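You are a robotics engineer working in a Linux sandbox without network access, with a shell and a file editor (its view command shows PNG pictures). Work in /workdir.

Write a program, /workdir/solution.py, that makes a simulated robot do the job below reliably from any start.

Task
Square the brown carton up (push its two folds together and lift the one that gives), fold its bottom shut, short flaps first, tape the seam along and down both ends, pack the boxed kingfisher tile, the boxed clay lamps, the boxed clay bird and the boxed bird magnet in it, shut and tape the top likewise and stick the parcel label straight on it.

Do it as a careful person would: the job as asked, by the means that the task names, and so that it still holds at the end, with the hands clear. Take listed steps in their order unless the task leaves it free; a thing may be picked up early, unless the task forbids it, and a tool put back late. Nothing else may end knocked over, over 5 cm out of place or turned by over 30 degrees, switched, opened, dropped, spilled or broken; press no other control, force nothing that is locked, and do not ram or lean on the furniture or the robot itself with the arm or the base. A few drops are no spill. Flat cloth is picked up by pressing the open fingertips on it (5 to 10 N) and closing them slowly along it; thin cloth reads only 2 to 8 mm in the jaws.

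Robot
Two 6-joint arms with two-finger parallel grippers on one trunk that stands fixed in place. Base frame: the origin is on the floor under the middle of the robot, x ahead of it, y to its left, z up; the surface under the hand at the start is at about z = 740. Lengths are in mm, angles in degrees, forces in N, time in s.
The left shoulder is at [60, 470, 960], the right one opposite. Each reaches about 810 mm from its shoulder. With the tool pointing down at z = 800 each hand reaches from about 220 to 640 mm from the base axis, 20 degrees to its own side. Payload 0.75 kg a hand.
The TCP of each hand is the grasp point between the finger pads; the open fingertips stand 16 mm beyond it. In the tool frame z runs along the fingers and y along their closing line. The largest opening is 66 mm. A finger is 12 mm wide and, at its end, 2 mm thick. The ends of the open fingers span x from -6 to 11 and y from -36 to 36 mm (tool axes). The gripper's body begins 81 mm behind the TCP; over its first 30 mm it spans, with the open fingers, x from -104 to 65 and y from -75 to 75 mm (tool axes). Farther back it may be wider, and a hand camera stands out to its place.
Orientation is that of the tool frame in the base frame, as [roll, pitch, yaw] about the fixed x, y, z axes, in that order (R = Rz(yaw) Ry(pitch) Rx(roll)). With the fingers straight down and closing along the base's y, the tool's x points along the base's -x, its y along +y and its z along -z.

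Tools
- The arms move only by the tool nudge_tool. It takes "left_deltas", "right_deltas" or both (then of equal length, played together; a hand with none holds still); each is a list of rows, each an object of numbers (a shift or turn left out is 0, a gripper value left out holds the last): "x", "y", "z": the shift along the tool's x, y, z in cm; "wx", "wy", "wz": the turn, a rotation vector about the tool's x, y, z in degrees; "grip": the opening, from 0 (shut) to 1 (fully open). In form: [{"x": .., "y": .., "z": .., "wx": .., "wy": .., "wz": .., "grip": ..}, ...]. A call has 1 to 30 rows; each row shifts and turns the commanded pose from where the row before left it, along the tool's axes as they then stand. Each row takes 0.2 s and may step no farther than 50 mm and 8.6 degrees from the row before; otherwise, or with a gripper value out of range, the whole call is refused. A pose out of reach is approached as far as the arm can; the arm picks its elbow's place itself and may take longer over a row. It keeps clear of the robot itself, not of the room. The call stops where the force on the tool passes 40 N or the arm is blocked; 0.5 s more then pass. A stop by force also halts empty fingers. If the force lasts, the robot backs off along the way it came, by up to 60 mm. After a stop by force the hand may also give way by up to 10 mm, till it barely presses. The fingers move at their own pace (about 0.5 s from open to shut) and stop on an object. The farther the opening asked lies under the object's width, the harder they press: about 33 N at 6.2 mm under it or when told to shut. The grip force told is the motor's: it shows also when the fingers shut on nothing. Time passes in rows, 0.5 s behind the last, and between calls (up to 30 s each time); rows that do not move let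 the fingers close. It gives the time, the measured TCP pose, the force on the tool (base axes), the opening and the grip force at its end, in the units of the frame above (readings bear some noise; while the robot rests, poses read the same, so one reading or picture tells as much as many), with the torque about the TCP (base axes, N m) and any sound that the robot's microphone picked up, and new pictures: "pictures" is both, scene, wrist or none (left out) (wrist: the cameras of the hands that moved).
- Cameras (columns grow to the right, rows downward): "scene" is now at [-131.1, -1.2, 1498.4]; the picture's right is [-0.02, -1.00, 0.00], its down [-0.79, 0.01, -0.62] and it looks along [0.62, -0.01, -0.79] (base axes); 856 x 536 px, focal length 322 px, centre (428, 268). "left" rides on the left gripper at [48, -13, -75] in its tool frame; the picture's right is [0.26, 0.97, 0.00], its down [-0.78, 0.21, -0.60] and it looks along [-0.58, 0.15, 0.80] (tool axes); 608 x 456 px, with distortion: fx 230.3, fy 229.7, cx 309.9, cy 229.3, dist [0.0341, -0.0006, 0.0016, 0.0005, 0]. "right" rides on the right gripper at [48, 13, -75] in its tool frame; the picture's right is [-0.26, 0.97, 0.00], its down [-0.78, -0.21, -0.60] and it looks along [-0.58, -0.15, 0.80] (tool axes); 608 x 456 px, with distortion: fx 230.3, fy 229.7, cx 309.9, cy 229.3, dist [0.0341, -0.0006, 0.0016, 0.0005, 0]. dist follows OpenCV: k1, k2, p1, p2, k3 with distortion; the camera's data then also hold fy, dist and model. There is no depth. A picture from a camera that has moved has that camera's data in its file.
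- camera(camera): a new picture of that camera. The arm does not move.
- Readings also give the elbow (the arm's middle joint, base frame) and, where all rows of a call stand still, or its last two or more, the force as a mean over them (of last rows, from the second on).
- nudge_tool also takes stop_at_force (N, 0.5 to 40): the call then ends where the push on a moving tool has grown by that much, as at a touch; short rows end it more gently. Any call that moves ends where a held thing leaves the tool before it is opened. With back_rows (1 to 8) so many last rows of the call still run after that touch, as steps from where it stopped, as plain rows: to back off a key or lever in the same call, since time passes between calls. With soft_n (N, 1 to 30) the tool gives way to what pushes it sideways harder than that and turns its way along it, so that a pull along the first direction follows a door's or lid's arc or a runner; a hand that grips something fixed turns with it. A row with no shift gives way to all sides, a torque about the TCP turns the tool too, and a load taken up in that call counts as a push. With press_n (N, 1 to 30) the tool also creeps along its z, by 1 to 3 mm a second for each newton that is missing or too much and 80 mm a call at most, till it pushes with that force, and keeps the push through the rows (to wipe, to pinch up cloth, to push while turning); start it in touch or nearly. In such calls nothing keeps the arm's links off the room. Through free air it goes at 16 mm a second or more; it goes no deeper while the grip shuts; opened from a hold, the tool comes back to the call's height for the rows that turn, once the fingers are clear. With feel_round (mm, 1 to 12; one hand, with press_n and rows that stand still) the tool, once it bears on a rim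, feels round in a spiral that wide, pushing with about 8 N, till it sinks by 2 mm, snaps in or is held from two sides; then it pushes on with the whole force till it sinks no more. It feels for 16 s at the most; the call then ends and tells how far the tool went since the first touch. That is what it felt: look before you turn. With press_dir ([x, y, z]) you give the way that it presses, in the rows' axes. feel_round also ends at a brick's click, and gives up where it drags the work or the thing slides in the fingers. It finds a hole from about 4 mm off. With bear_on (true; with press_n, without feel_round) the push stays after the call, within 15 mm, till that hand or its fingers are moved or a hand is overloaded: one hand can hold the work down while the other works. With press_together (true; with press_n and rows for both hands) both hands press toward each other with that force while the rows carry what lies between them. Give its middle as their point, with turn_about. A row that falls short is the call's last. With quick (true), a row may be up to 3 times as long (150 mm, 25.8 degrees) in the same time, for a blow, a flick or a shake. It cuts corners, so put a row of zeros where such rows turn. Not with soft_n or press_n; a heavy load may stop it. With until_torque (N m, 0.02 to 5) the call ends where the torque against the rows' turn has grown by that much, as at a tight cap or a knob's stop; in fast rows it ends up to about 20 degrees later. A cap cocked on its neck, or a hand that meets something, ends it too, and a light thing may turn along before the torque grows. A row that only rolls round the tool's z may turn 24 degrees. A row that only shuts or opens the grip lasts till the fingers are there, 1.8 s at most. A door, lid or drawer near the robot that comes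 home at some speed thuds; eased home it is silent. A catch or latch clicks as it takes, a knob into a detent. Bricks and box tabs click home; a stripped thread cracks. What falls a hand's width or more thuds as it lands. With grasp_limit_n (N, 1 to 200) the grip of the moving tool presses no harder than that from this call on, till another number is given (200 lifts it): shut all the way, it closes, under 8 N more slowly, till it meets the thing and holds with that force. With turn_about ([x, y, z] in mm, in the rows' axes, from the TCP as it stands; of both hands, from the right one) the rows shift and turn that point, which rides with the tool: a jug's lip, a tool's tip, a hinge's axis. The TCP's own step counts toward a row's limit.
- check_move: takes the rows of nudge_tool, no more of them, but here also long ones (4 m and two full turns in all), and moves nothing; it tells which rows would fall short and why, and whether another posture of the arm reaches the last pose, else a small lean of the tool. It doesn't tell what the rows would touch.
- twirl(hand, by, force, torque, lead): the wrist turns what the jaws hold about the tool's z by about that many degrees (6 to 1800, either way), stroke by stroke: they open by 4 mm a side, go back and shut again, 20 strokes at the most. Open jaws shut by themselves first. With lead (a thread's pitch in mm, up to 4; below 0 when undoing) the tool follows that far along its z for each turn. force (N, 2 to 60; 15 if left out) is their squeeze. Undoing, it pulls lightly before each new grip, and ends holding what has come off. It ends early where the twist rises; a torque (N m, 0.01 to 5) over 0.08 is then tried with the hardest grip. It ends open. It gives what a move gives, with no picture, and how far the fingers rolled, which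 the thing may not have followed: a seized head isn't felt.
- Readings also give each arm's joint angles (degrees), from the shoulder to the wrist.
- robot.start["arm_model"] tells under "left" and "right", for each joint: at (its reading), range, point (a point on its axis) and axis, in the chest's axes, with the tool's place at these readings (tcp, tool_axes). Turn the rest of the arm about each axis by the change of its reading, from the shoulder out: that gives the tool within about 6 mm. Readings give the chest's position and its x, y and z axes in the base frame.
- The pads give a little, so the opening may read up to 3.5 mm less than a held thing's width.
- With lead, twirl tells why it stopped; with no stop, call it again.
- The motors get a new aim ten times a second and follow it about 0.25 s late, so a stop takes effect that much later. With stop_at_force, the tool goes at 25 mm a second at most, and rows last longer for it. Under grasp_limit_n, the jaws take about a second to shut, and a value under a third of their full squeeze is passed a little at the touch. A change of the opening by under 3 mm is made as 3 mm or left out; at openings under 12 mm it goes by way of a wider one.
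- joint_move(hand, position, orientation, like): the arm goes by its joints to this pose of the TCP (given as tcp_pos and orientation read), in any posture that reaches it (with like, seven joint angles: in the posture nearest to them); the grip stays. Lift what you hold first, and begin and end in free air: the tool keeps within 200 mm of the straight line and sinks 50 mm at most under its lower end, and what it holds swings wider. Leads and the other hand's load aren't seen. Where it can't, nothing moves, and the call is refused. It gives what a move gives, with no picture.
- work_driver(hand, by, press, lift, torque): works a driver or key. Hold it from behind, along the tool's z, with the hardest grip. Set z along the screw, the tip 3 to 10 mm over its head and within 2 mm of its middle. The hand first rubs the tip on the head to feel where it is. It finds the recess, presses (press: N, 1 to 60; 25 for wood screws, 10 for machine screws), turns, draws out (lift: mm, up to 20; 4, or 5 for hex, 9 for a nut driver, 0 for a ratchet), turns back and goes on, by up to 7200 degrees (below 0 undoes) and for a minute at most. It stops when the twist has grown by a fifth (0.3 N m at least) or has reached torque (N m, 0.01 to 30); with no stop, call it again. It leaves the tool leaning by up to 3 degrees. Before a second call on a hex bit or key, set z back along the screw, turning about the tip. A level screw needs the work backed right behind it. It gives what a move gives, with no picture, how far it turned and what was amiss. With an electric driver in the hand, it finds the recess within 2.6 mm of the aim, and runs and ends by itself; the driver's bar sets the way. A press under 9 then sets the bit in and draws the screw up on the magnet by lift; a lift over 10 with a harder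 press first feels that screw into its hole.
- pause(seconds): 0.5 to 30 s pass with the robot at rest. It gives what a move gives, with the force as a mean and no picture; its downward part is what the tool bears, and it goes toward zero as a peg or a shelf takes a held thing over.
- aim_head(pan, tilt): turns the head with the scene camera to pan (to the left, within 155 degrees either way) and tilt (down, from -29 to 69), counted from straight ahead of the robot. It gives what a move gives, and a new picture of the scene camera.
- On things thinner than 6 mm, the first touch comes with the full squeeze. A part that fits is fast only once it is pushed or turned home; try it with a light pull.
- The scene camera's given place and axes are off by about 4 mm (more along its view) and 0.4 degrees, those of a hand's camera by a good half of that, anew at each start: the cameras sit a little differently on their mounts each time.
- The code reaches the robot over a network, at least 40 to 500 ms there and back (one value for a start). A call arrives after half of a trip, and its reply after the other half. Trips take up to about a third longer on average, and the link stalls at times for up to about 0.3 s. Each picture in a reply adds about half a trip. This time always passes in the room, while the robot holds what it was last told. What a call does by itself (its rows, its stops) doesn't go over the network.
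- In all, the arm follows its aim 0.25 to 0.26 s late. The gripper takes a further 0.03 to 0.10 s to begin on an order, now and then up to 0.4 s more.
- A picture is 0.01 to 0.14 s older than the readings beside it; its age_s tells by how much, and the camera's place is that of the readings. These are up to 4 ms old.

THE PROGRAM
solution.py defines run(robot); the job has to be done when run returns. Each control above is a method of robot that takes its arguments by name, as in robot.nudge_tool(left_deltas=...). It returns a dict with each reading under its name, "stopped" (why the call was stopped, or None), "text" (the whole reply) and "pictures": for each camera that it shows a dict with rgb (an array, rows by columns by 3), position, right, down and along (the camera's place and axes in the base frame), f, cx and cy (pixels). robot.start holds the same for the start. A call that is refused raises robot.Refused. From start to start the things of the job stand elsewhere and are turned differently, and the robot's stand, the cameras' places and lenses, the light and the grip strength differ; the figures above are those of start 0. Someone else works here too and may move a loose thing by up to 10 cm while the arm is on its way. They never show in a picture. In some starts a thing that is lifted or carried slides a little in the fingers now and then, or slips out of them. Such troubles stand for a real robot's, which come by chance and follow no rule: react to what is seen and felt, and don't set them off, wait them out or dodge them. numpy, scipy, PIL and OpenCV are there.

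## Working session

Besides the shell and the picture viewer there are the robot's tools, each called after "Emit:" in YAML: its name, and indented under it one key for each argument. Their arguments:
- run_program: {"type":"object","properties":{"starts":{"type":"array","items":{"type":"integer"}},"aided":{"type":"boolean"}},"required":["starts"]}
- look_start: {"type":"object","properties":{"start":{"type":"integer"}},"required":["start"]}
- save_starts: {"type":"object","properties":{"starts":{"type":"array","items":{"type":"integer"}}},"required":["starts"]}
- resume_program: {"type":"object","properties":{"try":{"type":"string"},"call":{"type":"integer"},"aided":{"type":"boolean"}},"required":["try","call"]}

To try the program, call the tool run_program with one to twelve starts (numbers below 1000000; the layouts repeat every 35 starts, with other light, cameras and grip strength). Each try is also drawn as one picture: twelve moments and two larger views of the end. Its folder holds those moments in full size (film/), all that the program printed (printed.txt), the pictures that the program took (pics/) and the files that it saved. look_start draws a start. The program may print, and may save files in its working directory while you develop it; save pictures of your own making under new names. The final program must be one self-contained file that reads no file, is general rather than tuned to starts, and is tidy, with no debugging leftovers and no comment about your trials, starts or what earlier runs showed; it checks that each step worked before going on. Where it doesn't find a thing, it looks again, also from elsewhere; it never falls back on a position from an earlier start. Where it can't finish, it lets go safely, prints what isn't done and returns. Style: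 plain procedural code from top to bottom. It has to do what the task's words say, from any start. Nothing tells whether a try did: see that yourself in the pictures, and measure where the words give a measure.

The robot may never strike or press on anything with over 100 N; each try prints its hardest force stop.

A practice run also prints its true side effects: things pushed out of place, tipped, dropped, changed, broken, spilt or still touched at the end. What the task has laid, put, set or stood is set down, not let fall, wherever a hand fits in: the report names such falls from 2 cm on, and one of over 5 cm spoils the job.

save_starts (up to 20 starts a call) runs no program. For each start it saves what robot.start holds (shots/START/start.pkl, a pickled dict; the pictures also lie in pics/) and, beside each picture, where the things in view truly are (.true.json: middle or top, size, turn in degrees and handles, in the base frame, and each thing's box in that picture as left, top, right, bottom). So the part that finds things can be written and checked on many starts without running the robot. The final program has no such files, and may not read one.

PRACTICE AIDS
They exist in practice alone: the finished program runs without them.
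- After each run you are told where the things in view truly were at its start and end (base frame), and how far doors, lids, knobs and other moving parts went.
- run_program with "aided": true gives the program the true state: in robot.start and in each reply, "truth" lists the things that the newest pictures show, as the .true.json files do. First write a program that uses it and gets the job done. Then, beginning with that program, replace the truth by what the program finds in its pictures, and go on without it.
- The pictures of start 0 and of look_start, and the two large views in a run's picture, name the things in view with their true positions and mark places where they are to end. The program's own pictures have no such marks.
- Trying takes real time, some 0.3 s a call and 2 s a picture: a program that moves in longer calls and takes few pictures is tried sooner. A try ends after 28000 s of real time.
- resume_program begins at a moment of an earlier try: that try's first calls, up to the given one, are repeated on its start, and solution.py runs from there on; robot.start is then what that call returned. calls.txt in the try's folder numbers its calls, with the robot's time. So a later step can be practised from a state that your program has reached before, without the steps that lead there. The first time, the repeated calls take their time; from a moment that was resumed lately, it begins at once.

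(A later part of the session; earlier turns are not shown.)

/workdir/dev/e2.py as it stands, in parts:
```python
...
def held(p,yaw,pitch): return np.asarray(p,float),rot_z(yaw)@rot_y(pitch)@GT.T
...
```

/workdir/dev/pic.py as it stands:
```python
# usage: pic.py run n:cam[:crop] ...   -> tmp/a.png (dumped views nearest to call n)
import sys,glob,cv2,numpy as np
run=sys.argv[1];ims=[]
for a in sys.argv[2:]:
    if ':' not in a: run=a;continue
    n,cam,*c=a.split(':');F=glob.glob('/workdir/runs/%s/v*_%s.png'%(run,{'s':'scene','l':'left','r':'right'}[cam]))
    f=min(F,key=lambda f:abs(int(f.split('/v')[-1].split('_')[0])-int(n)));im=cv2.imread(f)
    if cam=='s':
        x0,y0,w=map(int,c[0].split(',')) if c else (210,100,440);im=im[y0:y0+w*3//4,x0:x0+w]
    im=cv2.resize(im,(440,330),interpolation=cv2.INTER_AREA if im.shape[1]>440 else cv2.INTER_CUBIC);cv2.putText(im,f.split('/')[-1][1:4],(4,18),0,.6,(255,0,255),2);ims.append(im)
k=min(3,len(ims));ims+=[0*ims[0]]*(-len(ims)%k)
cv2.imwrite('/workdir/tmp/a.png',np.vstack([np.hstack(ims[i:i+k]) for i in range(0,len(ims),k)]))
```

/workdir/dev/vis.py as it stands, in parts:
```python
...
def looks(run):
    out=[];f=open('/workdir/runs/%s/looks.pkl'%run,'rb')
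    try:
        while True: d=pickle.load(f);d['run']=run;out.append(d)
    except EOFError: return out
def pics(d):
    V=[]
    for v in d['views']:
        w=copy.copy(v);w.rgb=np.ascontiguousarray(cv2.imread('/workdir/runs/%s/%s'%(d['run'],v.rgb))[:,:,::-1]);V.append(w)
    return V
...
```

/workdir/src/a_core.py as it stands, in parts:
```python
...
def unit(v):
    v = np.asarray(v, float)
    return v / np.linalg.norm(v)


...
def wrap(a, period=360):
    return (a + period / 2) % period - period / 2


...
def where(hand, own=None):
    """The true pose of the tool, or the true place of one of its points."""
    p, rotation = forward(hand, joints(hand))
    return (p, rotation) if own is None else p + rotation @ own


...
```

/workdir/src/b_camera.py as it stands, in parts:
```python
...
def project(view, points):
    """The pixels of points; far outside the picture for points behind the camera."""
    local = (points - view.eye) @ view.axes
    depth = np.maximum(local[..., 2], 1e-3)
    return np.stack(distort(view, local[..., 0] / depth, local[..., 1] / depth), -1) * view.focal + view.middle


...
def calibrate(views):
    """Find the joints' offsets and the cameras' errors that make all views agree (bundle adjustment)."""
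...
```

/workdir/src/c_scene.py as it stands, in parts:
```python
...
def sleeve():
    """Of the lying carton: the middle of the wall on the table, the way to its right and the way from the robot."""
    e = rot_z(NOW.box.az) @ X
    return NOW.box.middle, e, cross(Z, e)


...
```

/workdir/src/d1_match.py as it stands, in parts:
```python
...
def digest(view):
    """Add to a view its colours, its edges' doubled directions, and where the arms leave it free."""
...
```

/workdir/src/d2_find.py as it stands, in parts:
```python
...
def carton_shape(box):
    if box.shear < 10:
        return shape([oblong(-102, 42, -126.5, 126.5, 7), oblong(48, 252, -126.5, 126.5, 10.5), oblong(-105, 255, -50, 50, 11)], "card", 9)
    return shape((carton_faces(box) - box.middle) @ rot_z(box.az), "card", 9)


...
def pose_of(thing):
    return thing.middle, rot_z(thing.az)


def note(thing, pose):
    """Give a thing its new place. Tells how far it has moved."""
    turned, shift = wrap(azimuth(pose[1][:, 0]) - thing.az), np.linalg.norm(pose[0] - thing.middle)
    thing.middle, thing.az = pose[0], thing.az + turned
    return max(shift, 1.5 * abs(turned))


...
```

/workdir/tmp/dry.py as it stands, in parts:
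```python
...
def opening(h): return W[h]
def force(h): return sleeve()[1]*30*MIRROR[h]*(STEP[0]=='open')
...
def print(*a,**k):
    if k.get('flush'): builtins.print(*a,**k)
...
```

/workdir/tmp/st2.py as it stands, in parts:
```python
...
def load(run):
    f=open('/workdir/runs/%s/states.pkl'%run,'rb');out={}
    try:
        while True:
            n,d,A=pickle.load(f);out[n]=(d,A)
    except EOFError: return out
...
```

View /workdir/tmp/a.png

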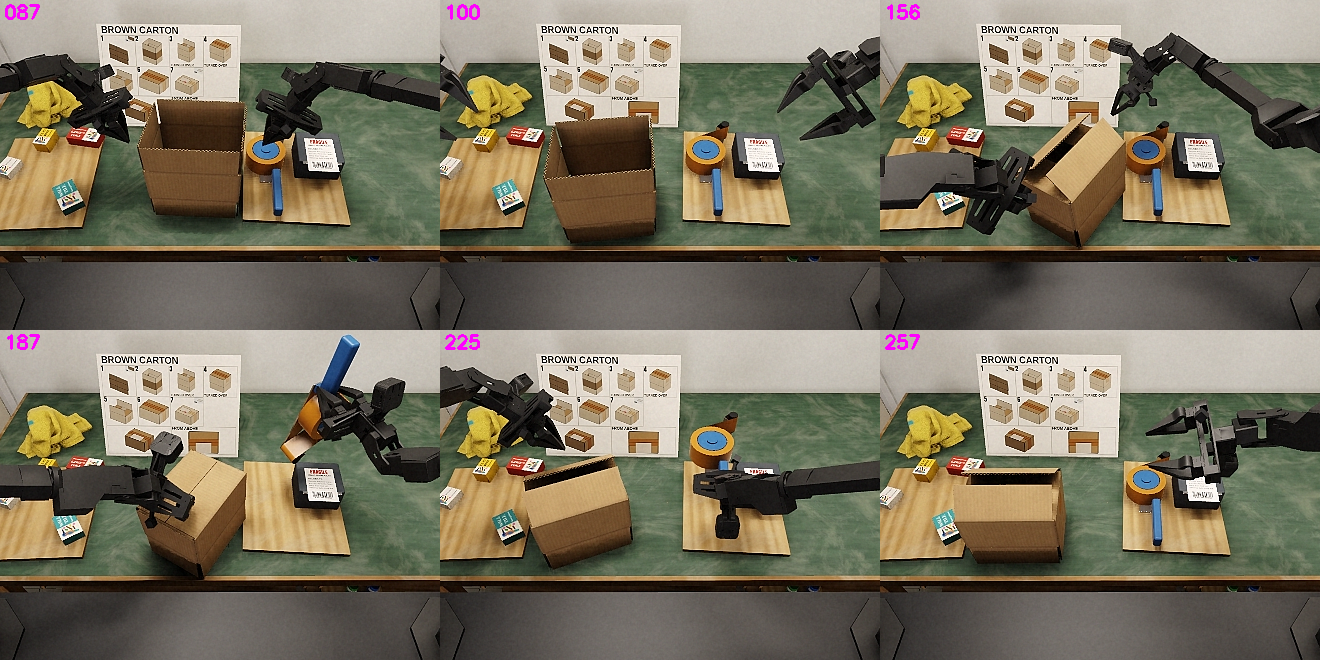

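```bash
cd /workdir && cat dev/vis.py | head -20; ls shots | wc -l; cat > tmp/boards.py <<'E'
import json,glob,numpy as np
np.set_printoptions(precision=0,suppress=True,linewidth=200)
rows=[]
for d in sorted(glob.glob('shots/*'),key=lambda s:int(s.split('/')[1])):
    T=json.load(open(glob.glob(d+'/**/*scene.true.json',recursive=True)[0]));T=T['things'] if isinstance(T,dict) and 'things' in T else T
    if not rows: print([ (t['name'],t.get('size')) for t in T if 'flap' not in t['name'] and 'wall' not in t['name']])
    c=[t for t in T if t['name']=='brown carton'][0];r=[*c['centre'][:2],c['yaw']]
    for t in sorted([t for t in T if 'board' in t['name']],key=lambda t:t['centre'][1]): r+=[t['centre'][0]-c['centre'][0],t['centre'][1]-c['centre'][1],t['yaw']]
    if len(r)==9: rows.append(r)
rows=np.array(rows);print(len(rows));print(rows.min(0));print(rows.mean(0));print(rows.max(0))
E
python tmp/boards.py; grep -h find_stood runs/07[12]_*/log.txt | cut -c1-120
```

```text
# offline vision harness
exec(open('/workdir/dev/h.py').read())
def looks(run):
    out=[];f=open('/workdir/runs/%s/looks.pkl'%run,'rb')
    try:
        while True: d=pickle.load(f);d['run']=run;out.append(d)
    except EOFError: return out
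def pics(d):
    V=[]
    for v in d['views']:
        w=copy.copy(v);w.rgb=np.ascontiguousarray(cv2.imread('/workdir/runs/%s/%s'%(d['run'],v.rgb))[:,:,::-1]);V.append(w)
    return V
def tgood(d,n):
    t=d['truth']['boxed '+n];return SimpleNamespace(middle=np.array(t['centre'],float),az=t['yaw'])
def draw(view,faces=(),points=None,scale=2,pad=25,size=None,colour=(255,0,255),box=None):
    im=cv2.resize(view.rgb,None,fx=scale,fy=scale,interpolation=cv2.INTER_CUBIC);al=[]
    for f in faces:
        f=np.array(f);P=np.vstack([np.linspace(a,b,8) for a,b in zip(f,np.roll(f,-1,0))]);px=(project(view,P)+.5)*scale-.5;al.append(px)
        if np.abs(px).max()<1e4: cv2.polylines(im,[np.int32(px*16)],True,colour,1,cv2.LINE_AA,4)
    if points is not None and len(points):
35
[('brown carton', [210.0, 101.0, 4.0]), ('boxed kingfisher tile', [85.0, 54.0, 26.0]), ('brown carton inside', [198.0, 138.0]), ('boxed clay lamps', [96.0, 50.0, 30.0]), ('boxed clay bird', [62.0, 42.0, 36.0]), ('boxed bird magnet', [58.0, 46.0, 22.0]), ('parcel label', [76.0, 114.0, 0.0]), ('order ware board', [270.0, 320.0, 12.0])]
[('brown carton', [210.0, 101.0, 4.0]), ('boxed kingfisher tile', [85.0, 54.0, 26.0]), ('brown carton inside', [198.0, 138.0]), ('boxed clay lamps', [96.0, 50.0, 30.0]), ('boxed clay bird', [62.0, 42.0, 36.0]), ('boxed bird magnet', [58.0, 46.0, 22.0]), ('parcel label', [76.0, 114.0, 0.0]), ('order ware board', [270.0, 320.0, 12.0])]
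[('brown carton', [210.0, 101.0, 4.0]), ('boxed kingfisher tile', [85.0, 54.0, 26.0]), ('brown carton inside', [198.0, 138.0]), ('boxed clay lamps', [96.0, 50.0, 30.0]), ('boxed clay bird', [62.0, 42.0, 36.0]), ('boxed bird magnet', [58.0, 46.0, 22.0]), ('parcel label', [76.0, 114.0, 0.0]), ('order ware board', [270.0, 320.0, 12.0]), ('blue tape gun', [307.0, 125.0, 58.0])]
[('brown carton', [210.0, 101.0, 4.0]), ('boxed kingfisher tile', [85.0, 54.0, 26.0]), ('brown carton inside', [198.0, 138.0]), ('boxed clay lamps', [96.0, 50.0, 30.0]), ('boxed clay bird', [62.0, 42.0, 36.0]), ('boxed bird magnet', [58.0, 46.0, 22.0]), ('parcel label', [76.0, 114.0, 0.0]), ('order ware board', [270.0, 320.0, 12.0]), ('blue tape gun', [307.0, 125.0, 58.0])]
[('brown carton', [210.0, 101.0, 4.0]), ('boxed kingfisher tile', [85.0, 54.0, 26.0]), ('brown carton inside', [198.0, 138.0]), ('boxed clay lamps', [96.0, 50.0, 30.0]), ('boxed clay bird', [62.0, 42.0, 36.0]), ('boxed bird magnet', [58.0, 46.0, 22.0]), ('parcel label', [76.0, 114.0, 0.0]), ('order ware board', [270.0, 320.0, 12.0])]
[('brown carton', [210.0, 101.0, 4.0]), ('boxed kingfisher tile', [85.0, 54.0, 26.0]), ('brown carton inside', [198.0, 138.0]), ('boxed clay lamps', [96.0, 50.0, 30.0]), ('boxed clay bird', [62.0, 42.0, 36.0]), ('boxed bird magnet', [58.0, 46.0, 22.0]), ('parcel label', [76.0, 114.0, 0.0]), ('order ware board', [270.0, 320.0, 12.0])]
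[('brown carton', [210.0, 101.0, 4.0]), ('boxed kingfisher tile', [85.0, 54.0, 26.0]), ('brown carton inside', [198.0, 138.0]), ('boxed clay lamps', [96.0, 50.0, 30.0]), ('boxed clay bird', [62.0, 42.0, 36.0]), ('boxed bird magnet', [58.0, 46.0, 22.0]), ('parcel label', [76.0, 114.0, 0.0]), ('order ware board', [270.0, 320.0, 12.0])]
[('brown carton', [210.0, 101.0, 4.0]), ('boxed kingfisher tile', [85.0, 54.0, 26.0]), ('brown carton inside', [198.0, 138.0]), ('boxed clay lamps', [96.0, 50.0, 30.0]), ('boxed clay bird', [62.0, 42.0, 36.0]), ('boxed bird magnet', [58.0, 46.0, 22.0]), ('parcel label', [76.0, 114.0, 0.0]), ('order ware board', [270.0, 320.0, 12.0])]
[('brown carton', [210.0, 101.0, 4.0]), ('boxed kingfisher tile', [85.0, 54.0, 26.0]), ('brown carton inside', [198.0, 138.0]), ('boxed clay lamps', [96.0, 50.0, 30.0]), ('boxed clay bird', [62.0, 42.0, 36.0]), ('boxed bird magnet', [58.0, 46.0, 22.0]), ('parcel label', [76.0, 114.0, 0.0]), ('order ware board', [270.0, 320.0, 12.0])]
[('brown carton', [210.0, 101.0, 4.0]), ('boxed kingfisher tile', [85.0, 54.0, 26.0]), ('brown carton inside', [198.0, 138.0]), ('boxed clay lamps', [96.0, 50.0, 30.0]), ('boxed clay bird', [62.0, 42.0, 36.0]), ('boxed bird magnet', [58.0, 46.0, 22.0]), ('parcel label', [76.0, 114.0, 0.0]), ('order ware board', [270.0, 320.0, 12.0])]
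[('brown carton', [210.0, 101.0, 4.0]), ('boxed kingfisher tile', [85.0, 54.0, 26.0]), ('brown carton inside', [198.0, 138.0]), ('boxed clay lamps', [96.0, 50.0, 30.0]), ('boxed clay bird', [62.0, 42.0, 36.0]), ('boxed bird magnet', [58.0, 46.0, 22.0]), ('parcel label', [76.0, 114.0, 0.0]), ('order ware board', [270.0, 320.0, 12.0]), ('blue tape gun', [307.0, 125.0, 58.0]), ('packing ware board', [270.0, 320.0, 12.0])]
 89 find_stood bottom up sh86 w 0.62 (0.41) at [373  20] -87 moved [9 1] 3 carton err [ 0.  -1.2] 0.4 tilt 90
 83 find_stood bottom up sh86 w 0.68 (0.45) at [422  52] -93 moved [67 -3] -3 carton err [ 0.4 -0.9] 0.3 tilt 90
112 find_stood bottom up sh84 w 0.67 (0.42) at [391  26] -86 moved [36  6] 4 carton err [-3.1 -4.1] 0.2 tilt 90Traceback (most recent call last):
  File "/workdir/tmp/boards.py", line 7, in <module>
    c=[t for t in T if t['name']=='brown carton'][0];r=[*c['centre'][:2],c['yaw']]
      ~~~~~~~~~~~~~~~~~~~~~~~~~~~~~~~~~~~~~~~~~~~^^^
IndexError: list index out of range
```

```bash
cd /workdir && cat > tmp/plane.py <<'E'
import sys,pickle,glob
exec(open('/workdir/dev/h.py').read())
def load(run):
    d=pickle.load(open(run+'/looks.pkl','rb'))
    for v in d['views']: v.rgb=np.ascontiguousarray(cv2.imread(run+'/'+v.rgb)[:,:,::-1])
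    return d
if __name__=='__main__':
  for run in sorted(glob.glob('runs/07[12]_*')):
    d=load(run);V=d['views']
    px,P=calibrate(V)
    s=(abs(P[:,2]-740)<9)&(P[:,0]>230)&(P[:,0]<900)&(abs(P[:,1])<700)
    Q=P[s];A=np.c_[np.ones(len(Q)),(Q[:,0]-430)/100,(Q[:,1]-80)/100];w=np.ones(len(Q))
    for i in range(20):
        c=np.linalg.lstsq(A*w[:,None],(Q[:,2]-740)*w,rcond=None)[0];r=Q[:,2]-740-A@c;w=1/np.sqrt(1+(r/1.0)**2)**2
    s2=(P[:,0]>230)&(P[:,0]<900)&(abs(P[:,1])<700)
    print(run[5:],len(P),len(Q),c.round(2),'inl',(abs(r)<1.5).sum(),np.histogram(P[s2,2],np.arange(728,764,3))[0])
E
python tmp/plane.py
```

```text
071_start1 513 62 [-1.4  0.1  0. ] inl 31 [ 1  2  7 33  8  6  6 32  5  4  6]
071_start13 452 79 [-1.5  0.3  0.7] inl 25 [ 1  8 21 18  7  6 19 22  8  6  1]
071_start26 372 51 [ 2.8  1.1 -0.1] inl 29 [ 0  0  0  5 29 11  6  9 30 11  2]
071_start30 339 93 [ 0.   0.3 -0.2] inl 61 [ 0  3  3 17 50 15  5 10 22  2  2]
071_start4 438 78 [-0.7 -0.3 -0.2] inl 40 [ 2  1  9 34 18  9  7 24 11  2  8]
072_start10 299 31 [ 4.4 -1.3  0.6] inl 15 [ 0  1  3 10  4  7  6 10  3  1  0]
072_start12 415 75 [ 0.4 -0.1  0.4] inl 10 [ 2  4 17 16 10 11 17 15  4  1  2]
072_start13 452 75 [-2.4 -0.1 -0.1] inl 21 [ 2  4 21 16  7  9 18 13  9  4  2]
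072_start26 353 40 [ 1.8  1.2 -0.3] inl 22 [ 1  0  1  8 13 10  8  8 25  4  6]
072_start30 328 86 [-0.2  0.3 -0.3] inl 59 [ 0  1  2 19 48 10  6 13 19  1  2]
072_start4 418 75 [ 0.1 -1.   0.5] inl 32 [ 0  1  7 36 10  9 12 20  7  4  6]
```

```bash
cd /workdir && cat > tmp/boards.py <<'E'
import json,glob,numpy as np
np.set_printoptions(precision=0,suppress=True,linewidth=200)
rows={'order':[],'packing':[]}
for d in sorted(glob.glob('shots/*'),key=lambda s:int(s.split('/')[1])):
    T={}
    for f in glob.glob(d+'/**/*.true.json',recursive=True):
        L=json.load(open(f));L=L['things'] if isinstance(L,dict) else L
        T.update({t['name']:t for t in L})
    c=T.get('brown carton')
    for k in rows:
        t=T.get(k+' ware board')
        if c and t: rows[k].append([t['centre'][0]-c['centre'][0],t['centre'][1]-c['centre'][1],(t['yaw']+45)%90-45])
for k,r in rows.items(): r=np.array(r);print(k,len(r),r.min(0),r.mean(0),r.max(0))
E
python tmp/boards.py; for s in 26 13; do echo == $s; sed -n '/CK survey/,$p' runs/072_start$s/log.txt | cut -c1-130; done; echo; for r in 072_start4 072_start12 072_start30 071_start26 071_start13; do grep -h '\[[0-9]* z' runs/$r/log.txt | tr '\n' ' '; echo; done
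```

```text
order 32 [-21. 264.  -8.] [  7. 281.  -1.] [ 34. 304.   7.]
packing 3 [  -7. -417.   -3.] [   3. -413.   -0.] [  15. -409.    3.]
== 26
 28 == CK survey t 37.7
 33 find_flat sleeve sh2 w 0.68 (0.43) at [466 177] -77 moved [0 4] 1 carton err [-1.6  2.5] 0.6 tilt 0
 41 find_flat sleeve sh2 w 0.68 (0.44) at [494 163] -99 moved [ 37 -13] -7 carton err [-1.4  1.4] 0.9 tilt 0
 46 find_flat sleeve sh2 w 0.68 (0.43) at [494 162] -99 moved [ 0 -1] -0 carton err [-1.9  0.4] 0.7 tilt 0
 62 [5 z15 s359.9 F30]
 63 [8 z21 s359.9 F28]
 64 [11 z29 s359.9 F24]
 65 [16 z33 s360.3 F15]
 66 [25 z51 s360.1 F15]
== 13
 28 == CK survey t 37.6
 33 find_flat sleeve sh2 w 0.67 (0.43) at [489  57] -91 moved [-3  0] 0 carton err [2.2 3.1] 0.4 tilt 0
 41 find_flat sleeve sh2 w 0.68 (0.44) at [493  56] -94 moved [ 6 -1] -1 carton err [1.6 4.2] 1.1 tilt 0
 46 find_flat sleeve sh2 w 0.70 (0.46) at [494  55] -94 moved [0 0] -0 carton err [2.1 3.7] 0.9 tilt 0

 70 [5 z15 s360.6 F31]  71 [8 z22 s360.4 F26]  72 [11 z28 s359.7 F24]  73 [16 z40 s358.3 F17]  74 [25 z62 s354.7 F14] 
 47 [5 z14 s363.2 F27]  48 [8 z19 s363.0 F26]  49 [11 z25 s362.1 F23]  50 [16 z36 s361.2 F16]  51 [25 z59 s357.1 F14] 
 43 [5 z12 s361.5 F28]  44 [8 z21 s361.3 F26]  45 [11 z26 s360.6 F23]  46 [16 z34 s360.1 F13]  47 [25 z56 s356.5 F10] 
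 57 [5 z16 s359.0 F28]  58 [8 z25 s358.7 F26]  59 [11 z32 s358.1 F22]  60 [16 z38 s357.8 F13]  61 [25 z59 s354.2 F12] 
 55 [5 z14 s363.3 F27]  56 [8 z20 s362.8 F25]  57 [11 z27 s362.0 F22]  58 [16 z39 s360.7 F14]  59 [25 z61 s356.5 F13] 
```

```bash
cd /workdir && cat > tmp/op.py <<'E'
# trace of the opening in the carton's frame (true carton): along e, z
import sys,pickle
exec(open('/workdir/dev/h.py').read())
f=open('/workdir/runs/%s/states.pkl'%sys.argv[1],'rb');S={}
try:
  while True: n,d,A=pickle.load(f);S[n]=d,A
except EOFError: pass
last=None;k=0
for n in sorted(S):
    NOW.__dict__.update(S[n][0]);ARM.update(S[n][1])
    if not hasattr(NOW,'goods') or NOW.box.shear>10 or not np.allclose(ARM['right'].push_at,EDGE): continue
    c,e,nn=sleeve();L=where('left',CORNER);R=where('right',EDGE);T=NOW.T;t=T['brown carton']
    tr=' true dx %.1f z %.1f tilt %.1f W %.1f'%((np.array(t['centre'])-c)@e,t['centre'][2]-740,t['tilt'],T['brown carton left wall']['now']) if t['n']==n else ''
    print(n,'L %.1f z%.1f F %.0f %.0f | R %.1f z%.1f F %.0f %.0f'%((L-c)@e+105,L[2]-740,force('left')@e,force('left')[2],(R-c)@e-255,R[2]-740,force('right')@e,force('right')[2])+tr)
    k+=1
    if k>=int(sys.argv[2]): break
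E
for r in 072_start26 072_start13 071_start26; do echo $r; python tmp/op.py $r 19; done
```

```text
072_start26
47 L -5.2 z18.7 F -0 2 | R 6.3 z17.7 F -1 2 true dx 0.1 z 2.0 tilt 0.0 W 2.0
48 L -6.0 z6.5 F -3 12 | R 6.9 z2.3 F 8 9 true dx 0.1 z 2.0 tilt 0.0 W 2.0
49 L -6.0 z6.6 F -4 17 | R 4.0 z10.8 F -1 -3 true dx 0.1 z 2.0 tilt 0.0 W 2.0
50 L -6.0 z6.5 F -5 15 | R 1.7 z8.2 F 4 1 true dx 0.1 z 2.0 tilt 0.0 W 2.0
51 L -5.9 z6.5 F -7 18 | R 3.4 z7.6 F -5 -2 true dx 0.1 z 2.0 tilt 0.0 W 2.0
52 L -5.3 z6.6 F -5 14 | R 4.0 z7.8 F -2 -3 true dx 0.1 z 2.0 tilt 0.0 W 2.0
53 L -5.3 z6.5 F -5 16 | R 3.1 z9.2 F -4 -3 true dx 0.1 z 2.0 tilt 0.0 W 2.0
54 L -5.2 z6.5 F -7 16 | R 0.2 z10.9 F 4 1 true dx 0.1 z 2.0 tilt 0.0 W 2.0
55 L -5.0 z6.5 F -6 14 | R 0.2 z10.4 F 5 1 true dx 0.1 z 2.0 tilt 0.0 W 2.0
56 L -5.0 z6.5 F -6 15 | R 0.1 z10.0 F 4 1 true dx 0.1 z 2.0 tilt 0.0 W 2.0
57 L -4.9 z6.5 F -6 15 | R 0.6 z7.4 F -1 2 true dx 0.1 z 2.0 tilt 0.0 W 2.0
58 L -2.4 z6.5 F -13 16 | R -1.4 z7.2 F 3 2 true dx -0.1 z 2.0 tilt 0.0 W 2.0
59 L -2.0 z6.4 F -22 16 | R -1.5 z7.2 F 12 2 true dx -0.1 z 2.0 tilt 0.0 W 2.0
60 L -1.9 z6.1 F -28 14 | R -1.6 z7.0 F 18 5 true dx -0.2 z 2.0 tilt 0.0 W 2.0
61 L -1.9 z6.1 F -28 12 | R -1.7 z6.9 F 20 7 true dx -0.2 z 2.0 tilt 0.0 W 2.0
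62 L -1.9 z6.1 F -28 11 | R -2.1 z14.8 F 32 2 true dx -0.4 z 4.0 tilt 1.0 W 2.0
63 L -1.7 z6.4 F -26 11 | R -2.1 z20.7 F 29 2 true dx -0.4 z 6.0 tilt 2.0 W 2.0
64 L -1.6 z6.4 F -25 11 | R -2.5 z29.0 F 22 -1 true dx -0.4 z 8.0 tilt 3.0 W 2.0
65 L -0.9 z6.5 F -22 10 | R -1.6 z32.8 F 9 -2 true dx 0.8 z 9.0 tilt 4.0 W 2.0
072_start13
47 L -6.4 z19.5 F 0 2 | R 5.9 z18.3 F -1 2 true dx 3.8 z 2.0 tilt 0.0 W 2.0
48 L -6.5 z2.2 F -1 2 | R 5.8 z1.2 F 2 6 true dx 3.8 z 2.0 tilt 0.0 W 2.0
49 L -6.4 z2.0 F -1 2 | R 4.5 z10.1 F 1 -3 true dx 3.8 z 2.0 tilt 0.0 W 2.0
50 L -5.4 z0.5 F -3 3 | R 1.7 z8.7 F 3 1 true dx 3.8 z 2.0 tilt 0.0 W 2.0
51 L -4.7 z0.5 F -5 5 | R 1.2 z8.2 F 3 2 true dx 3.8 z 2.0 tilt 0.0 W 2.0
52 L -4.2 z0.5 F -4 5 | R -0.4 z10.0 F 2 -2 true dx 2.7 z 2.0 tilt 0.0 W 2.0
53 L -2.8 z0.7 F -4 3 | R -0.4 z10.0 F -3 -2 true dx 3.7 z 2.0 tilt 0.0 W 2.0
54 L -2.8 z0.6 F -5 3 | R -0.3 z10.2 F 2 3 true dx 3.7 z 2.0 tilt 0.0 W 2.0
55 L 9.1 z0.6 F -4 2 | R -5.6 z11.3 F 4 1 true dx 13.1 z 2.0 tilt 0.0 W 2.0
56 L 9.1 z0.6 F -4 2 | R -5.6 z11.3 F 3 2 true dx 13.1 z 2.0 tilt 0.0 W 2.0
071_start26
47 L -6.4 z19.9 F 0 2 | R 6.7 z18.2 F -1 1 true dx 0.0 z 2.0 tilt 0.0 W 2.0
48 L -6.3 z6.7 F -4 14 | R 7.4 z2.7 F 10 10 true dx 0.0 z 2.0 tilt 0.0 W 2.0
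49 L -6.3 z6.7 F -5 19 | R 4.9 z9.0 F 1 -3 true dx 0.0 z 2.0 tilt 0.0 W 2.0
50 L -6.0 z6.8 F -5 17 | R 2.3 z8.3 F 3 1 true dx 0.0 z 2.0 tilt 0.0 W 2.0
51 L -5.9 z7.0 F -6 14 | R 2.3 z8.5 F -3 -2 true dx 0.0 z 2.0 tilt 0.0 W 2.0
52 L -5.6 z7.0 F -4 13 | R 3.6 z8.7 F -5 -4 true dx 0.0 z 2.0 tilt 0.0 W 2.0
53 L -5.2 z6.8 F -7 13 | R 1.7 z9.0 F 5 1 true dx 0.0 z 2.0 tilt 0.0 W 2.0
54 L -2.8 z6.8 F -12 14 | R -2.2 z10.3 F 9 2 true dx -0.3 z 2.0 tilt 0.0 W 2.0
55 L -2.4 z6.7 F -22 13 | R -2.4 z10.3 F 18 3 true dx -0.3 z 2.0 tilt 0.0 W 2.0
56 L -2.1 z6.7 F -28 13 | R -2.7 z10.3 F 26 2 true dx -0.3 z 2.0 tilt 0.0 W 2.0
57 L -1.9 z6.7 F -27 11 | R -3.0 z16.4 F 29 2 true dx -0.5 z 2.0 tilt 0.0 W 4.2
58 L -1.7 z6.8 F -25 12 | R -3.5 z24.7 F 27 2 true dx -0.5 z 2.0 tilt 0.0 W 7.7
59 L -1.5 z6.9 F -23 10 | R -4.4 z31.8 F 22 0 true dx 0.5 z 2.0 tilt 0.0 W 10.3
60 L 0.5 z6.9 F -19 10 | R -3.1 z37.7 F 7 -0 true dx 2.5 z 2.0 tilt 0.0 W 12.5
61 L 0.7 z6.8 F -17 15 | R -9.0 z59.3 F 7 1 true dx 2.3 z 2.0 tilt 0.0 W 21.3
62 L 0.6 z6.8 F -11 12 | R -21.7 z85.3 F 12 2 true dx 3.3 z 2.0 tilt 0.0 W 32.4
63 L -0.6 z7.0 F -5 10 | R -49.6 z118.0 F 6 2 true dx 3.1 z 3.0 tilt 0.0 W 49.0
64 L -0.8 z7.7 F -5 10 | R -83.0 z140.4 F 9 5 true dx 3.1 z 3.0 tilt 1.0 W 64.8
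65 L -1.0 z8.0 F -5 10 | R -113.6 z152.0 F 8 7 true dx 3.1 z 4.0 tilt 1.0 W 77.7
```

```bash
cd /workdir && python dev/pic.py 072_start4 244:s:300,170,260 244:l 244:r 552:s:300,170,260 552:l 552:r
```

```text
(no output)
```

View /workdir/tmp/a.png

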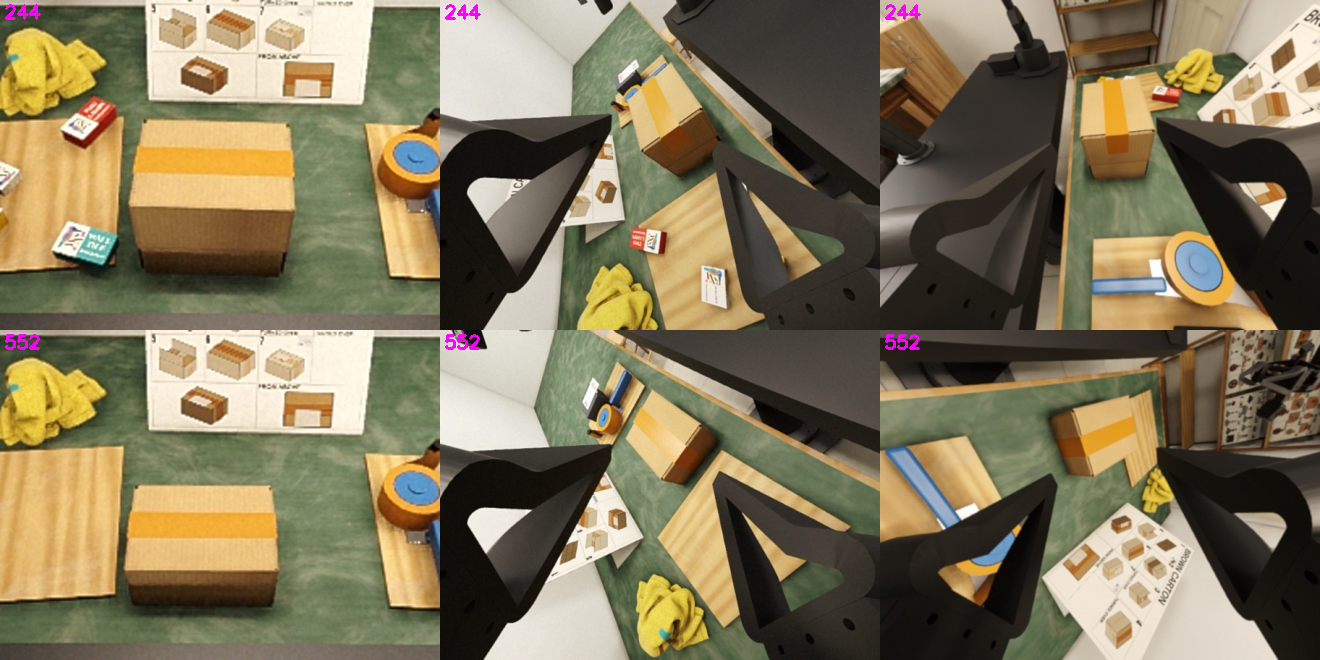

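```bash
cd /workdir && cat > tmp/tape1.py <<'E'
exec(open('/workdir/dev/vis.py').read())
ims=[]
for run in sys.argv[1:]:
  for d in looks(run):
    if d['kind'] not in('tape','end'): continue
    V=[digest(v) for v in pics(d)];NOW.box=d['prior']['box'];top,e,m=lid()
    note(NOW.box,fit(V,carton_shape(NOW.box),pose_of(NOW.box),8,5)[0]);top,e,m=lid()
    s=np.arange(-190,191,1.);a=np.arange(-75,76,1.);E=LONG+1.75
    P=top+np.clip(s,-E,E)[None,:,None]*e-np.maximum(abs(s)-E,0)[None,:,None]*Z+a[:,None,None]*m
    row=[]
    for v in V:
        im=cv2.remap(v.rgb,project(v,P).astype(np.float32),None,cv2.INTER_LINEAR)
        nrm=np.where((abs(s)>E)[:,None],np.sign(s)[:,None]*e,Z);c=((v.eye-P[75])*nrm).sum(1)/np.linalg.norm(v.eye-P[75],axis=1)
        im[:,c<.15]=0;row.append(im)
        L=np.log(im.astype(float)+10);o=L[...,0]-L[...,2];df=o[63:88].mean(0)-np.minimum(o[20:38].mean(0),o[113:131].mean(0))
        print(run,d['n'],v.name[0],np.round(df[10::20]*10).astype(int))
    ims.append(np.hstack(row))
cv2.imwrite('tmp/a.png',np.vstack(ims)[:,:,::-1])
E
python tmp/tape1.py 072_start4 072_start12 072_start30 071_start1
```

```text
072_start4 244 s [0 0 0 0 8 8 8 8 8 8 8 8 8 8 8 0 0 0 0]
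072_start4 244 l [ 0  7  8  8  3  3  4  5  6  6  7  7  8  8 10  0  0  0  0]
072_start4 244 r [ 0  0  0  0 13 12 12 12 12 11 12 11 11 11 11 10 10  9  0]
072_start4 552 s [0 0 0 0 9 8 8 8 8 8 8 8 8 8 8 0 0 0 0]
072_start4 552 l [6 6 7 7 0 0 0 1 1 2 4 5 6 6 7 0 0 0 0]
072_start4 552 r [ 0  0  0  0 11 12 12 12 12 12 11 11 11 10 10  9  9  9  8]
072_start12 221 s [0 0 0 0 9 9 9 9 8 8 8 8 8 8 8 0 0 0 0]
072_start12 221 l [ 1  0  0  0  8  8  8  8  8  8  8  8  8  7 12  0  0  0  0]
072_start12 221 r [ 0  0  0  0 10 12 12 12 11 12 11 11 11 11 12 10 10 10  0]
072_start12 559 s [0 0 0 0 0 0 0 0 0 0 0 0 0 0 0 0 0 0 0]
072_start12 559 l [ 0  0  0 -1 -1 -1  0 -1  1  2  0  1  2  2  0  0  0  0  0]
072_start12 559 r [ 0  0  0  0  0  1  1  0 -2 -1  0 -1 -1  1 10  0  0  0  0]
072_start12 604 s [0 0 0 0 0 0 0 1 0 0 0 0 0 0 0 0 0 0 0]
072_start12 604 l [ 0  0  0  0  1  1 -1  3  2  1  0  0  0 -1 -5  0  0  0  0]
072_start12 604 r [ 0  0  0  0 -3 -5 -4  0  0  0 -1  5 -2  0  4  0  0  0  0]
072_start30 257 s [ 0  0  0  0  0  1  2  2  5  3  2  2  2  0 -2  0  0  0  0]
072_start30 257 l [ 1  4  0  0 -3  1 -1  1 -5 -4  3  0  0  0  0  0  0  0  0]
072_start30 257 r [ 0  0  0  0 -1  1  1  1  6 -4 -4  1  0 -1 -3  0 10  9  0]
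```

View /workdir/tmp/a.png

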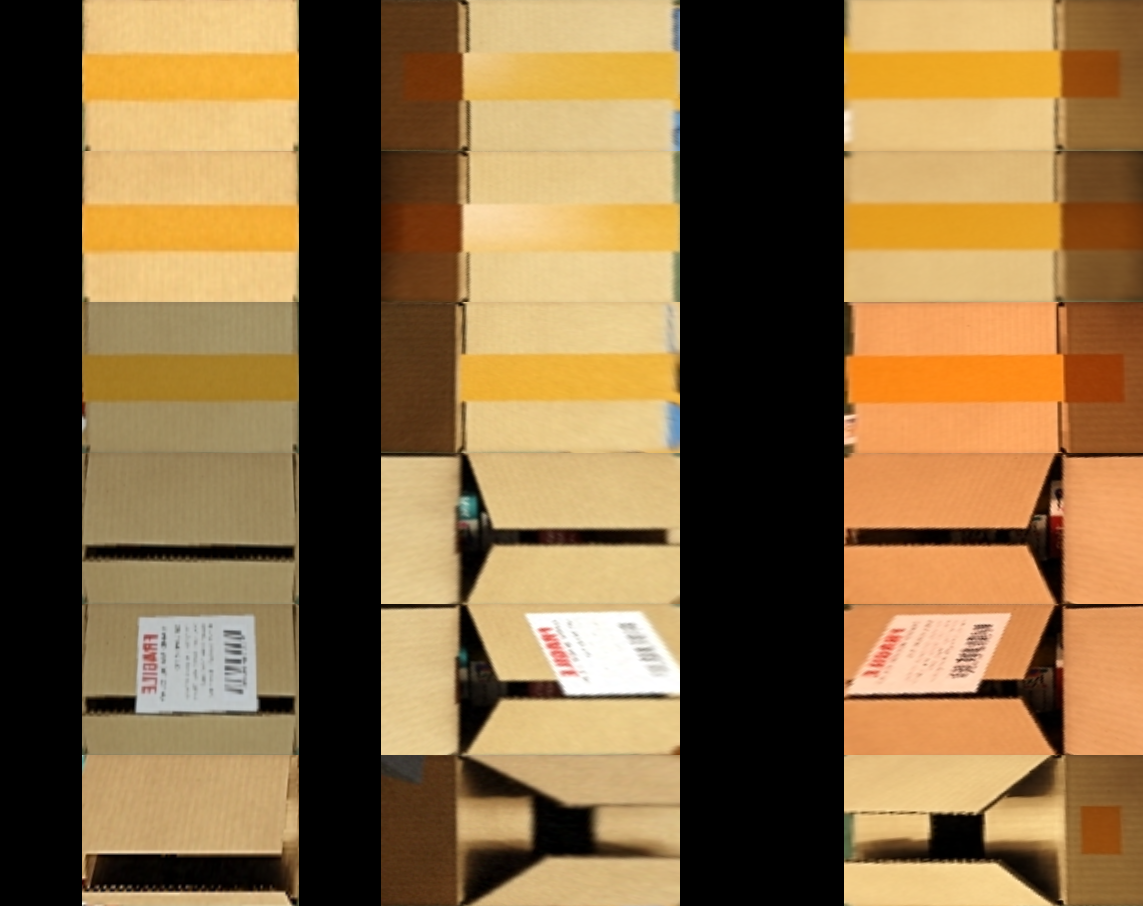

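```bash
cd /workdir && cat > tmp/tp.py <<'E'
# trace of tape passes in the carton's frame: roller along/across/up, push along, true carton shift, true roller
import sys,pickle
exec(open('/workdir/dev/h.py').read())
f=open('/workdir/runs/%s/states.pkl'%sys.argv[1],'rb');S={}
try:
  while True: n,d,A=pickle.load(f);S[n]=d,A
except EOFError: pass
np.set_printoptions(precision=0);c0=None;a,b=map(int,sys.argv[2:4]);last=None
for n in sorted(S):
    NOW.__dict__.update(S[n][0]);ARM.update(S[n][1])
    if not a<=n<=b or ARM['right'].load<3: continue
    top,e,m=lid();M=np.array([-e,m,Z]);r=M@(where('right',ARM['right'].push_at)-top);A=M@(aim('right')[0]+aim('right')[1]@ARM['right'].push_at-top)
    if np.abs(r).max()>175 or last is not None and np.abs(r-last).max()<.3: continue
    last=r;t=NOW.T['brown carton'];g=NOW.T['blue tape gun'];s=''
    if t['n']==n:
        c=M@(np.array(t['centre'])-top);c0=c if c0 is None else c0;s+=' C %s %.0f %.0f'%(c-c0,wrap(t['yaw']-NOW.box.az,90),t['tilt'])
    if g['n']==n:
        u=unit(np.array(g['centre'])-np.array(g['handles'][0]));s+=' G %s'%(M@(np.array(g['centre'])-where('right',NOW.held.middle)))
    print((str(n)+' aim %s is %s F %s g%.0f'%(A,r,M@force('right'),opening('right'))+s).replace('.','').replace('  ',' '))
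E
grep -h 'held gun' runs/072_start12/log.txt runs/072_start4/log.txt | cut -c1-90; python tmp/tp.py 072_start12 140 200; echo; python tmp/tp.py 072_start4 160 220
```

```text
155 held gun w 0.61 pitch -7.7 true -8.3 grip [-39.1 -17.8   4.3] g 21.8
196 held gun w 0.66 pitch 49.7 true 49.8 grip [-55.3 -17.7  -7.6] g 21.8
490 held gun w 0.64 pitch -5.7 true -5.6 grip [-35.6 -16.4   1.9] g 21.8
531 held gun w 0.59 pitch 49.2 true 49.9 grip [-54.2 -17.2  -8.1] g 21.8
178 held gun w 0.62 pitch -2.1 true -2.0 grip [-36.7 -16.6  -2.5] g 21.8
219 held gun w 0.64 pitch 46.8 true 47.6 grip [-52.1 -19.3 -10.6] g 21.8
483 held gun w 0.60 pitch -4.0 true -3.6 grip [-35.7 -16.9  -2.3] g 21.8
524 held gun w 0.64 pitch 46.7 true 47.3 grip [-52.8 -17.5 -10.6] g 21.8
159 aim [-133  -0 -45] is [-132  0 -46] F [-1 1 -2] g22 C [0 0 0] -1 90 G [-2 -8 4]
160 aim [-133  -0 -45] is [-133  0 -47] F [-4 4 -6] g22 C [0 0 0] -1 90 G [-1 -8 4]
161 aim [-133  -0 -45] is [-132  -0 -46] F [ 0 -0 -8] g22 C [0 0 0] -1 90 G [-1 -7 4]
162 aim [-133  -0 -45] is [-132  0 -45] F [-0 -1 -8] g22 C [0 0 0] -1 90 G [-2 -7 3]
163 aim [-121  0 -45] is [-121  1 -48] F [-9 5 -7] g22 C [0 0 0] -1 90 G [-4 -7 3]
164 aim [-121  0 -45] is [-105  3 -49] F [-9 4 -7] g24 C [0 0 0] -1 90 G [-7 -4 1]
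165 aim [-120  0 -24] is [-101  4 -24] F [-4 -0 -8] g24 C [0 0 0] -1 90 G [-8 -5 1]
166 aim [-121  0  -2] is [-101  3  -2] F [-4 -0 -8] g24 C [0 0 0] -1 90 G [-8 -5 1]
167 aim [-122  -0  -0] is [-124  -0  0] F [-0 -1 -7] g22 C [0 0 0] -1 90 G [-1 -5 -1]
168 aim [-100  -0  20] is [-100  -1  17] F [-4 6 -6] g22 C [0 0 0] -1 90 G [-0 -4 -1]
169 aim [-100  0  12] is [-99 -1 11] F [-3 5 1] g22 C [0 0 0] -1 90 G [ 0 -4 -1]
170 aim [-10 -0 12] is [-10 -0  9] F [-2 6 -0] g22 C [0 0 0] -1 90 G [ 1 -5 -1]
171 aim [-10 -0 12] is [-9 -0 9] F [-2 5 1] g22 C [0 0 0] -1 90 G [ 1 -4 -1]
172 aim [-10 -0 12] is [-9 -1 9] F [-2 5 0] g22 C [ 1 -1 0] -1 90 G [ 1 -5 -1]
174 aim [103 -0 12] is [100 -2  5] F [-0 2 -3] g22 C [-0 -2 0] -1 90 G [ 1 -4 0]
175 aim [103  0 18] is [102  0 14] F [-0 -0 -8] g22 C [-0 -2 0] -1 90 G [ 1 -4 -1]
176 aim [129  0 -3] is [130 -0 -6] F [-3 -5 -3] g22 C [-0 -2 0] -1 90 G [-4 -1 0]
177 aim [121  0 -3] is [107  1 -8] F [ 7 6 -6] g22 C [-0 -2 0] -1 90 G [-3 -2 -2]
178 aim [121 -0 -25] is [106  2 -31] F [ 4 1 -1] g22 C [-0 -2 0] -1 90 G [-3 -2 -2]
179 aim [121  0 -48] is [104  1 -54] F [ 4 1 -1] g23 C [-0 -2 0] -1 90 G [-3 -2 -3]
180 aim [121  0 -48] is [120 -0 -54] F [-2 -3 -2] g23 C [-0 -2 0] -1 90 G [-3 -1 -3]
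181 aim [129  0 -48] is [130 -0 -52] F [ 3 6 -6] g22 C [-0 -2 0] -1 90 G [-0 -2 -3]
182 aim [ 0 -0 70] is [ 1 1 68] F [ 1 -5 -5] g22 C [-0 -2 0] -1 90 G [-1 -4 -2]
183 aim [ 0 -0 70] is [ 0 1 69] F [ 1 -5 -5] g22 C [ 1 -1 0] -1 90 G [-0 -4 -3]
184 aim [ 0 -0 70] is [ 0 1 69] F [ 1 -4 -5] g22 C [ 1 -1 0] -1 90 G [-0 -4 -2]

182 aim [-133  -0 -45] is [-134  -2 -46] F [-1 1 -3] g22 C [0 0 0] -0 90 G [-3 2 -2]
183 aim [-133  -0 -45] is [-131  -0 -45] F [ 2 -5 -3] g22 C [0 0 0] -0 90 G [-3 2 -2]
184 aim [-133  -0 -45] is [-132  1 -44] F [ 3 -5 -2] g22 C [0 0 0] -0 90 G [-4 2 -2]
185 aim [-133  -0 -45] is [-132  -0 -48] F [-3 5 -7] g22 C [0 0 0] -0 90 G [-3 2 -3]
186 aim [-120  -0 -45] is [-121  1 -50] F [-9 5 -6] g22 C [0 0 0] -0 90 G [-4 2 -3]
187 aim [-120  0 -45] is [-105  2 -50] F [-10  5 -6] g24 C [0 0 0] -0 90 G [-9 2 -3]
188 aim [-120  -0 -24] is [-103  4 -25] F [-4 0 -8] g24 C [0 0 0] -0 90 G [-9 2 -4]
189 aim [-120  -0  -2] is [-103  4  -4] F [-4 0 -8] g24 C [0 0 0] -0 90 G [-9 2 -4]
190 aim [-122  -0  0] is [-122  0  -0] F [-0 -0 -7] g22 C [0 0 0] -0 90 G [-4 2 -5]
191 aim [-100  0  20] is [-99 -0 17] F [-4 5 -5] g22 C [0 0 0] -0 90 G [-4 2 -5]
192 aim [-100  0  12] is [-100  -1  14] F [-4 5 3] g22 C [0 0 0] -0 90 G [-3 1 -5]
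193 aim [-10 -0 12] is [-8 -1 13] F [-3 4 1] g22 C [0 0 0] -0 90 G [-3 1 -4]
194 aim [-10 -0 12] is [-7 -2 13] F [-2 5 2] g22 C [1 0 0] -0 90 G [-3 1 -4]
195 aim [-10 -0 12] is [-7 -2 13] F [-2 4 1] g22 C [1 0 0] -0 90 G [-3 1 -4]
197 aim [103 -0 12] is [103 -4  7] F [ 1 2 -3] g22 C [ 1 -2 0] -0 90 G [-2 0 -4]
198 aim [103 -0 18] is [105 -1 13] F [ 0 -0 -7] g22 C [ 1 -2 0] -0 90 G [-3 1 -4]
199 aim [129  0 -3] is [130 -0 -7] F [-3 -4 -3] g22 C [ 1 -2 0] -0 90 G [-9 2 -1]
200 aim [121  0 -3] is [112  0 -7] F [ 8 5 -5] g22 C [-0 -2 0] -0 90 G [-8 1 -3]
201 aim [121 -0 -25] is [111 -0 -32] F [ 5 1 -2] g22 C [-0 -2 0] -0 90 G [-7 1 -3]
202 aim [121 -0 -48] is [111  0 -56] F [ 6 1 -2] g22 C [-0 -2 0] -0 90 G [-7 0 -4]
203 aim [122  0 -48] is [120  0 -55] F [-2 -3 -3] g22 C [-0 -2 0] -0 90 G [-7 0 -3]
204 aim [129 -0 -48] is [133 -1 -52] F [ 3 5 -6] g22 C [-0 -2 0] -0 90 G [-4 1 -4]
205 aim [ 0 -0 70] is [ 1 -1 69] F [ 1 -5 -5] g22 C [-0 -2 0] -0 90 G [-4 2 -5]
206 aim [ 0 -0 70] is [ 0 -0 69] F [ 1 -5 -5] g22 C [ 1 -1 0] -0 90 G [-4 2 -5]
207 aim [ 0 -0 70] is [ 0 0 70] F [ 1 -5 -5] g22 C [ 1 -1 0] -0 90 G [-4 1 -6]
```

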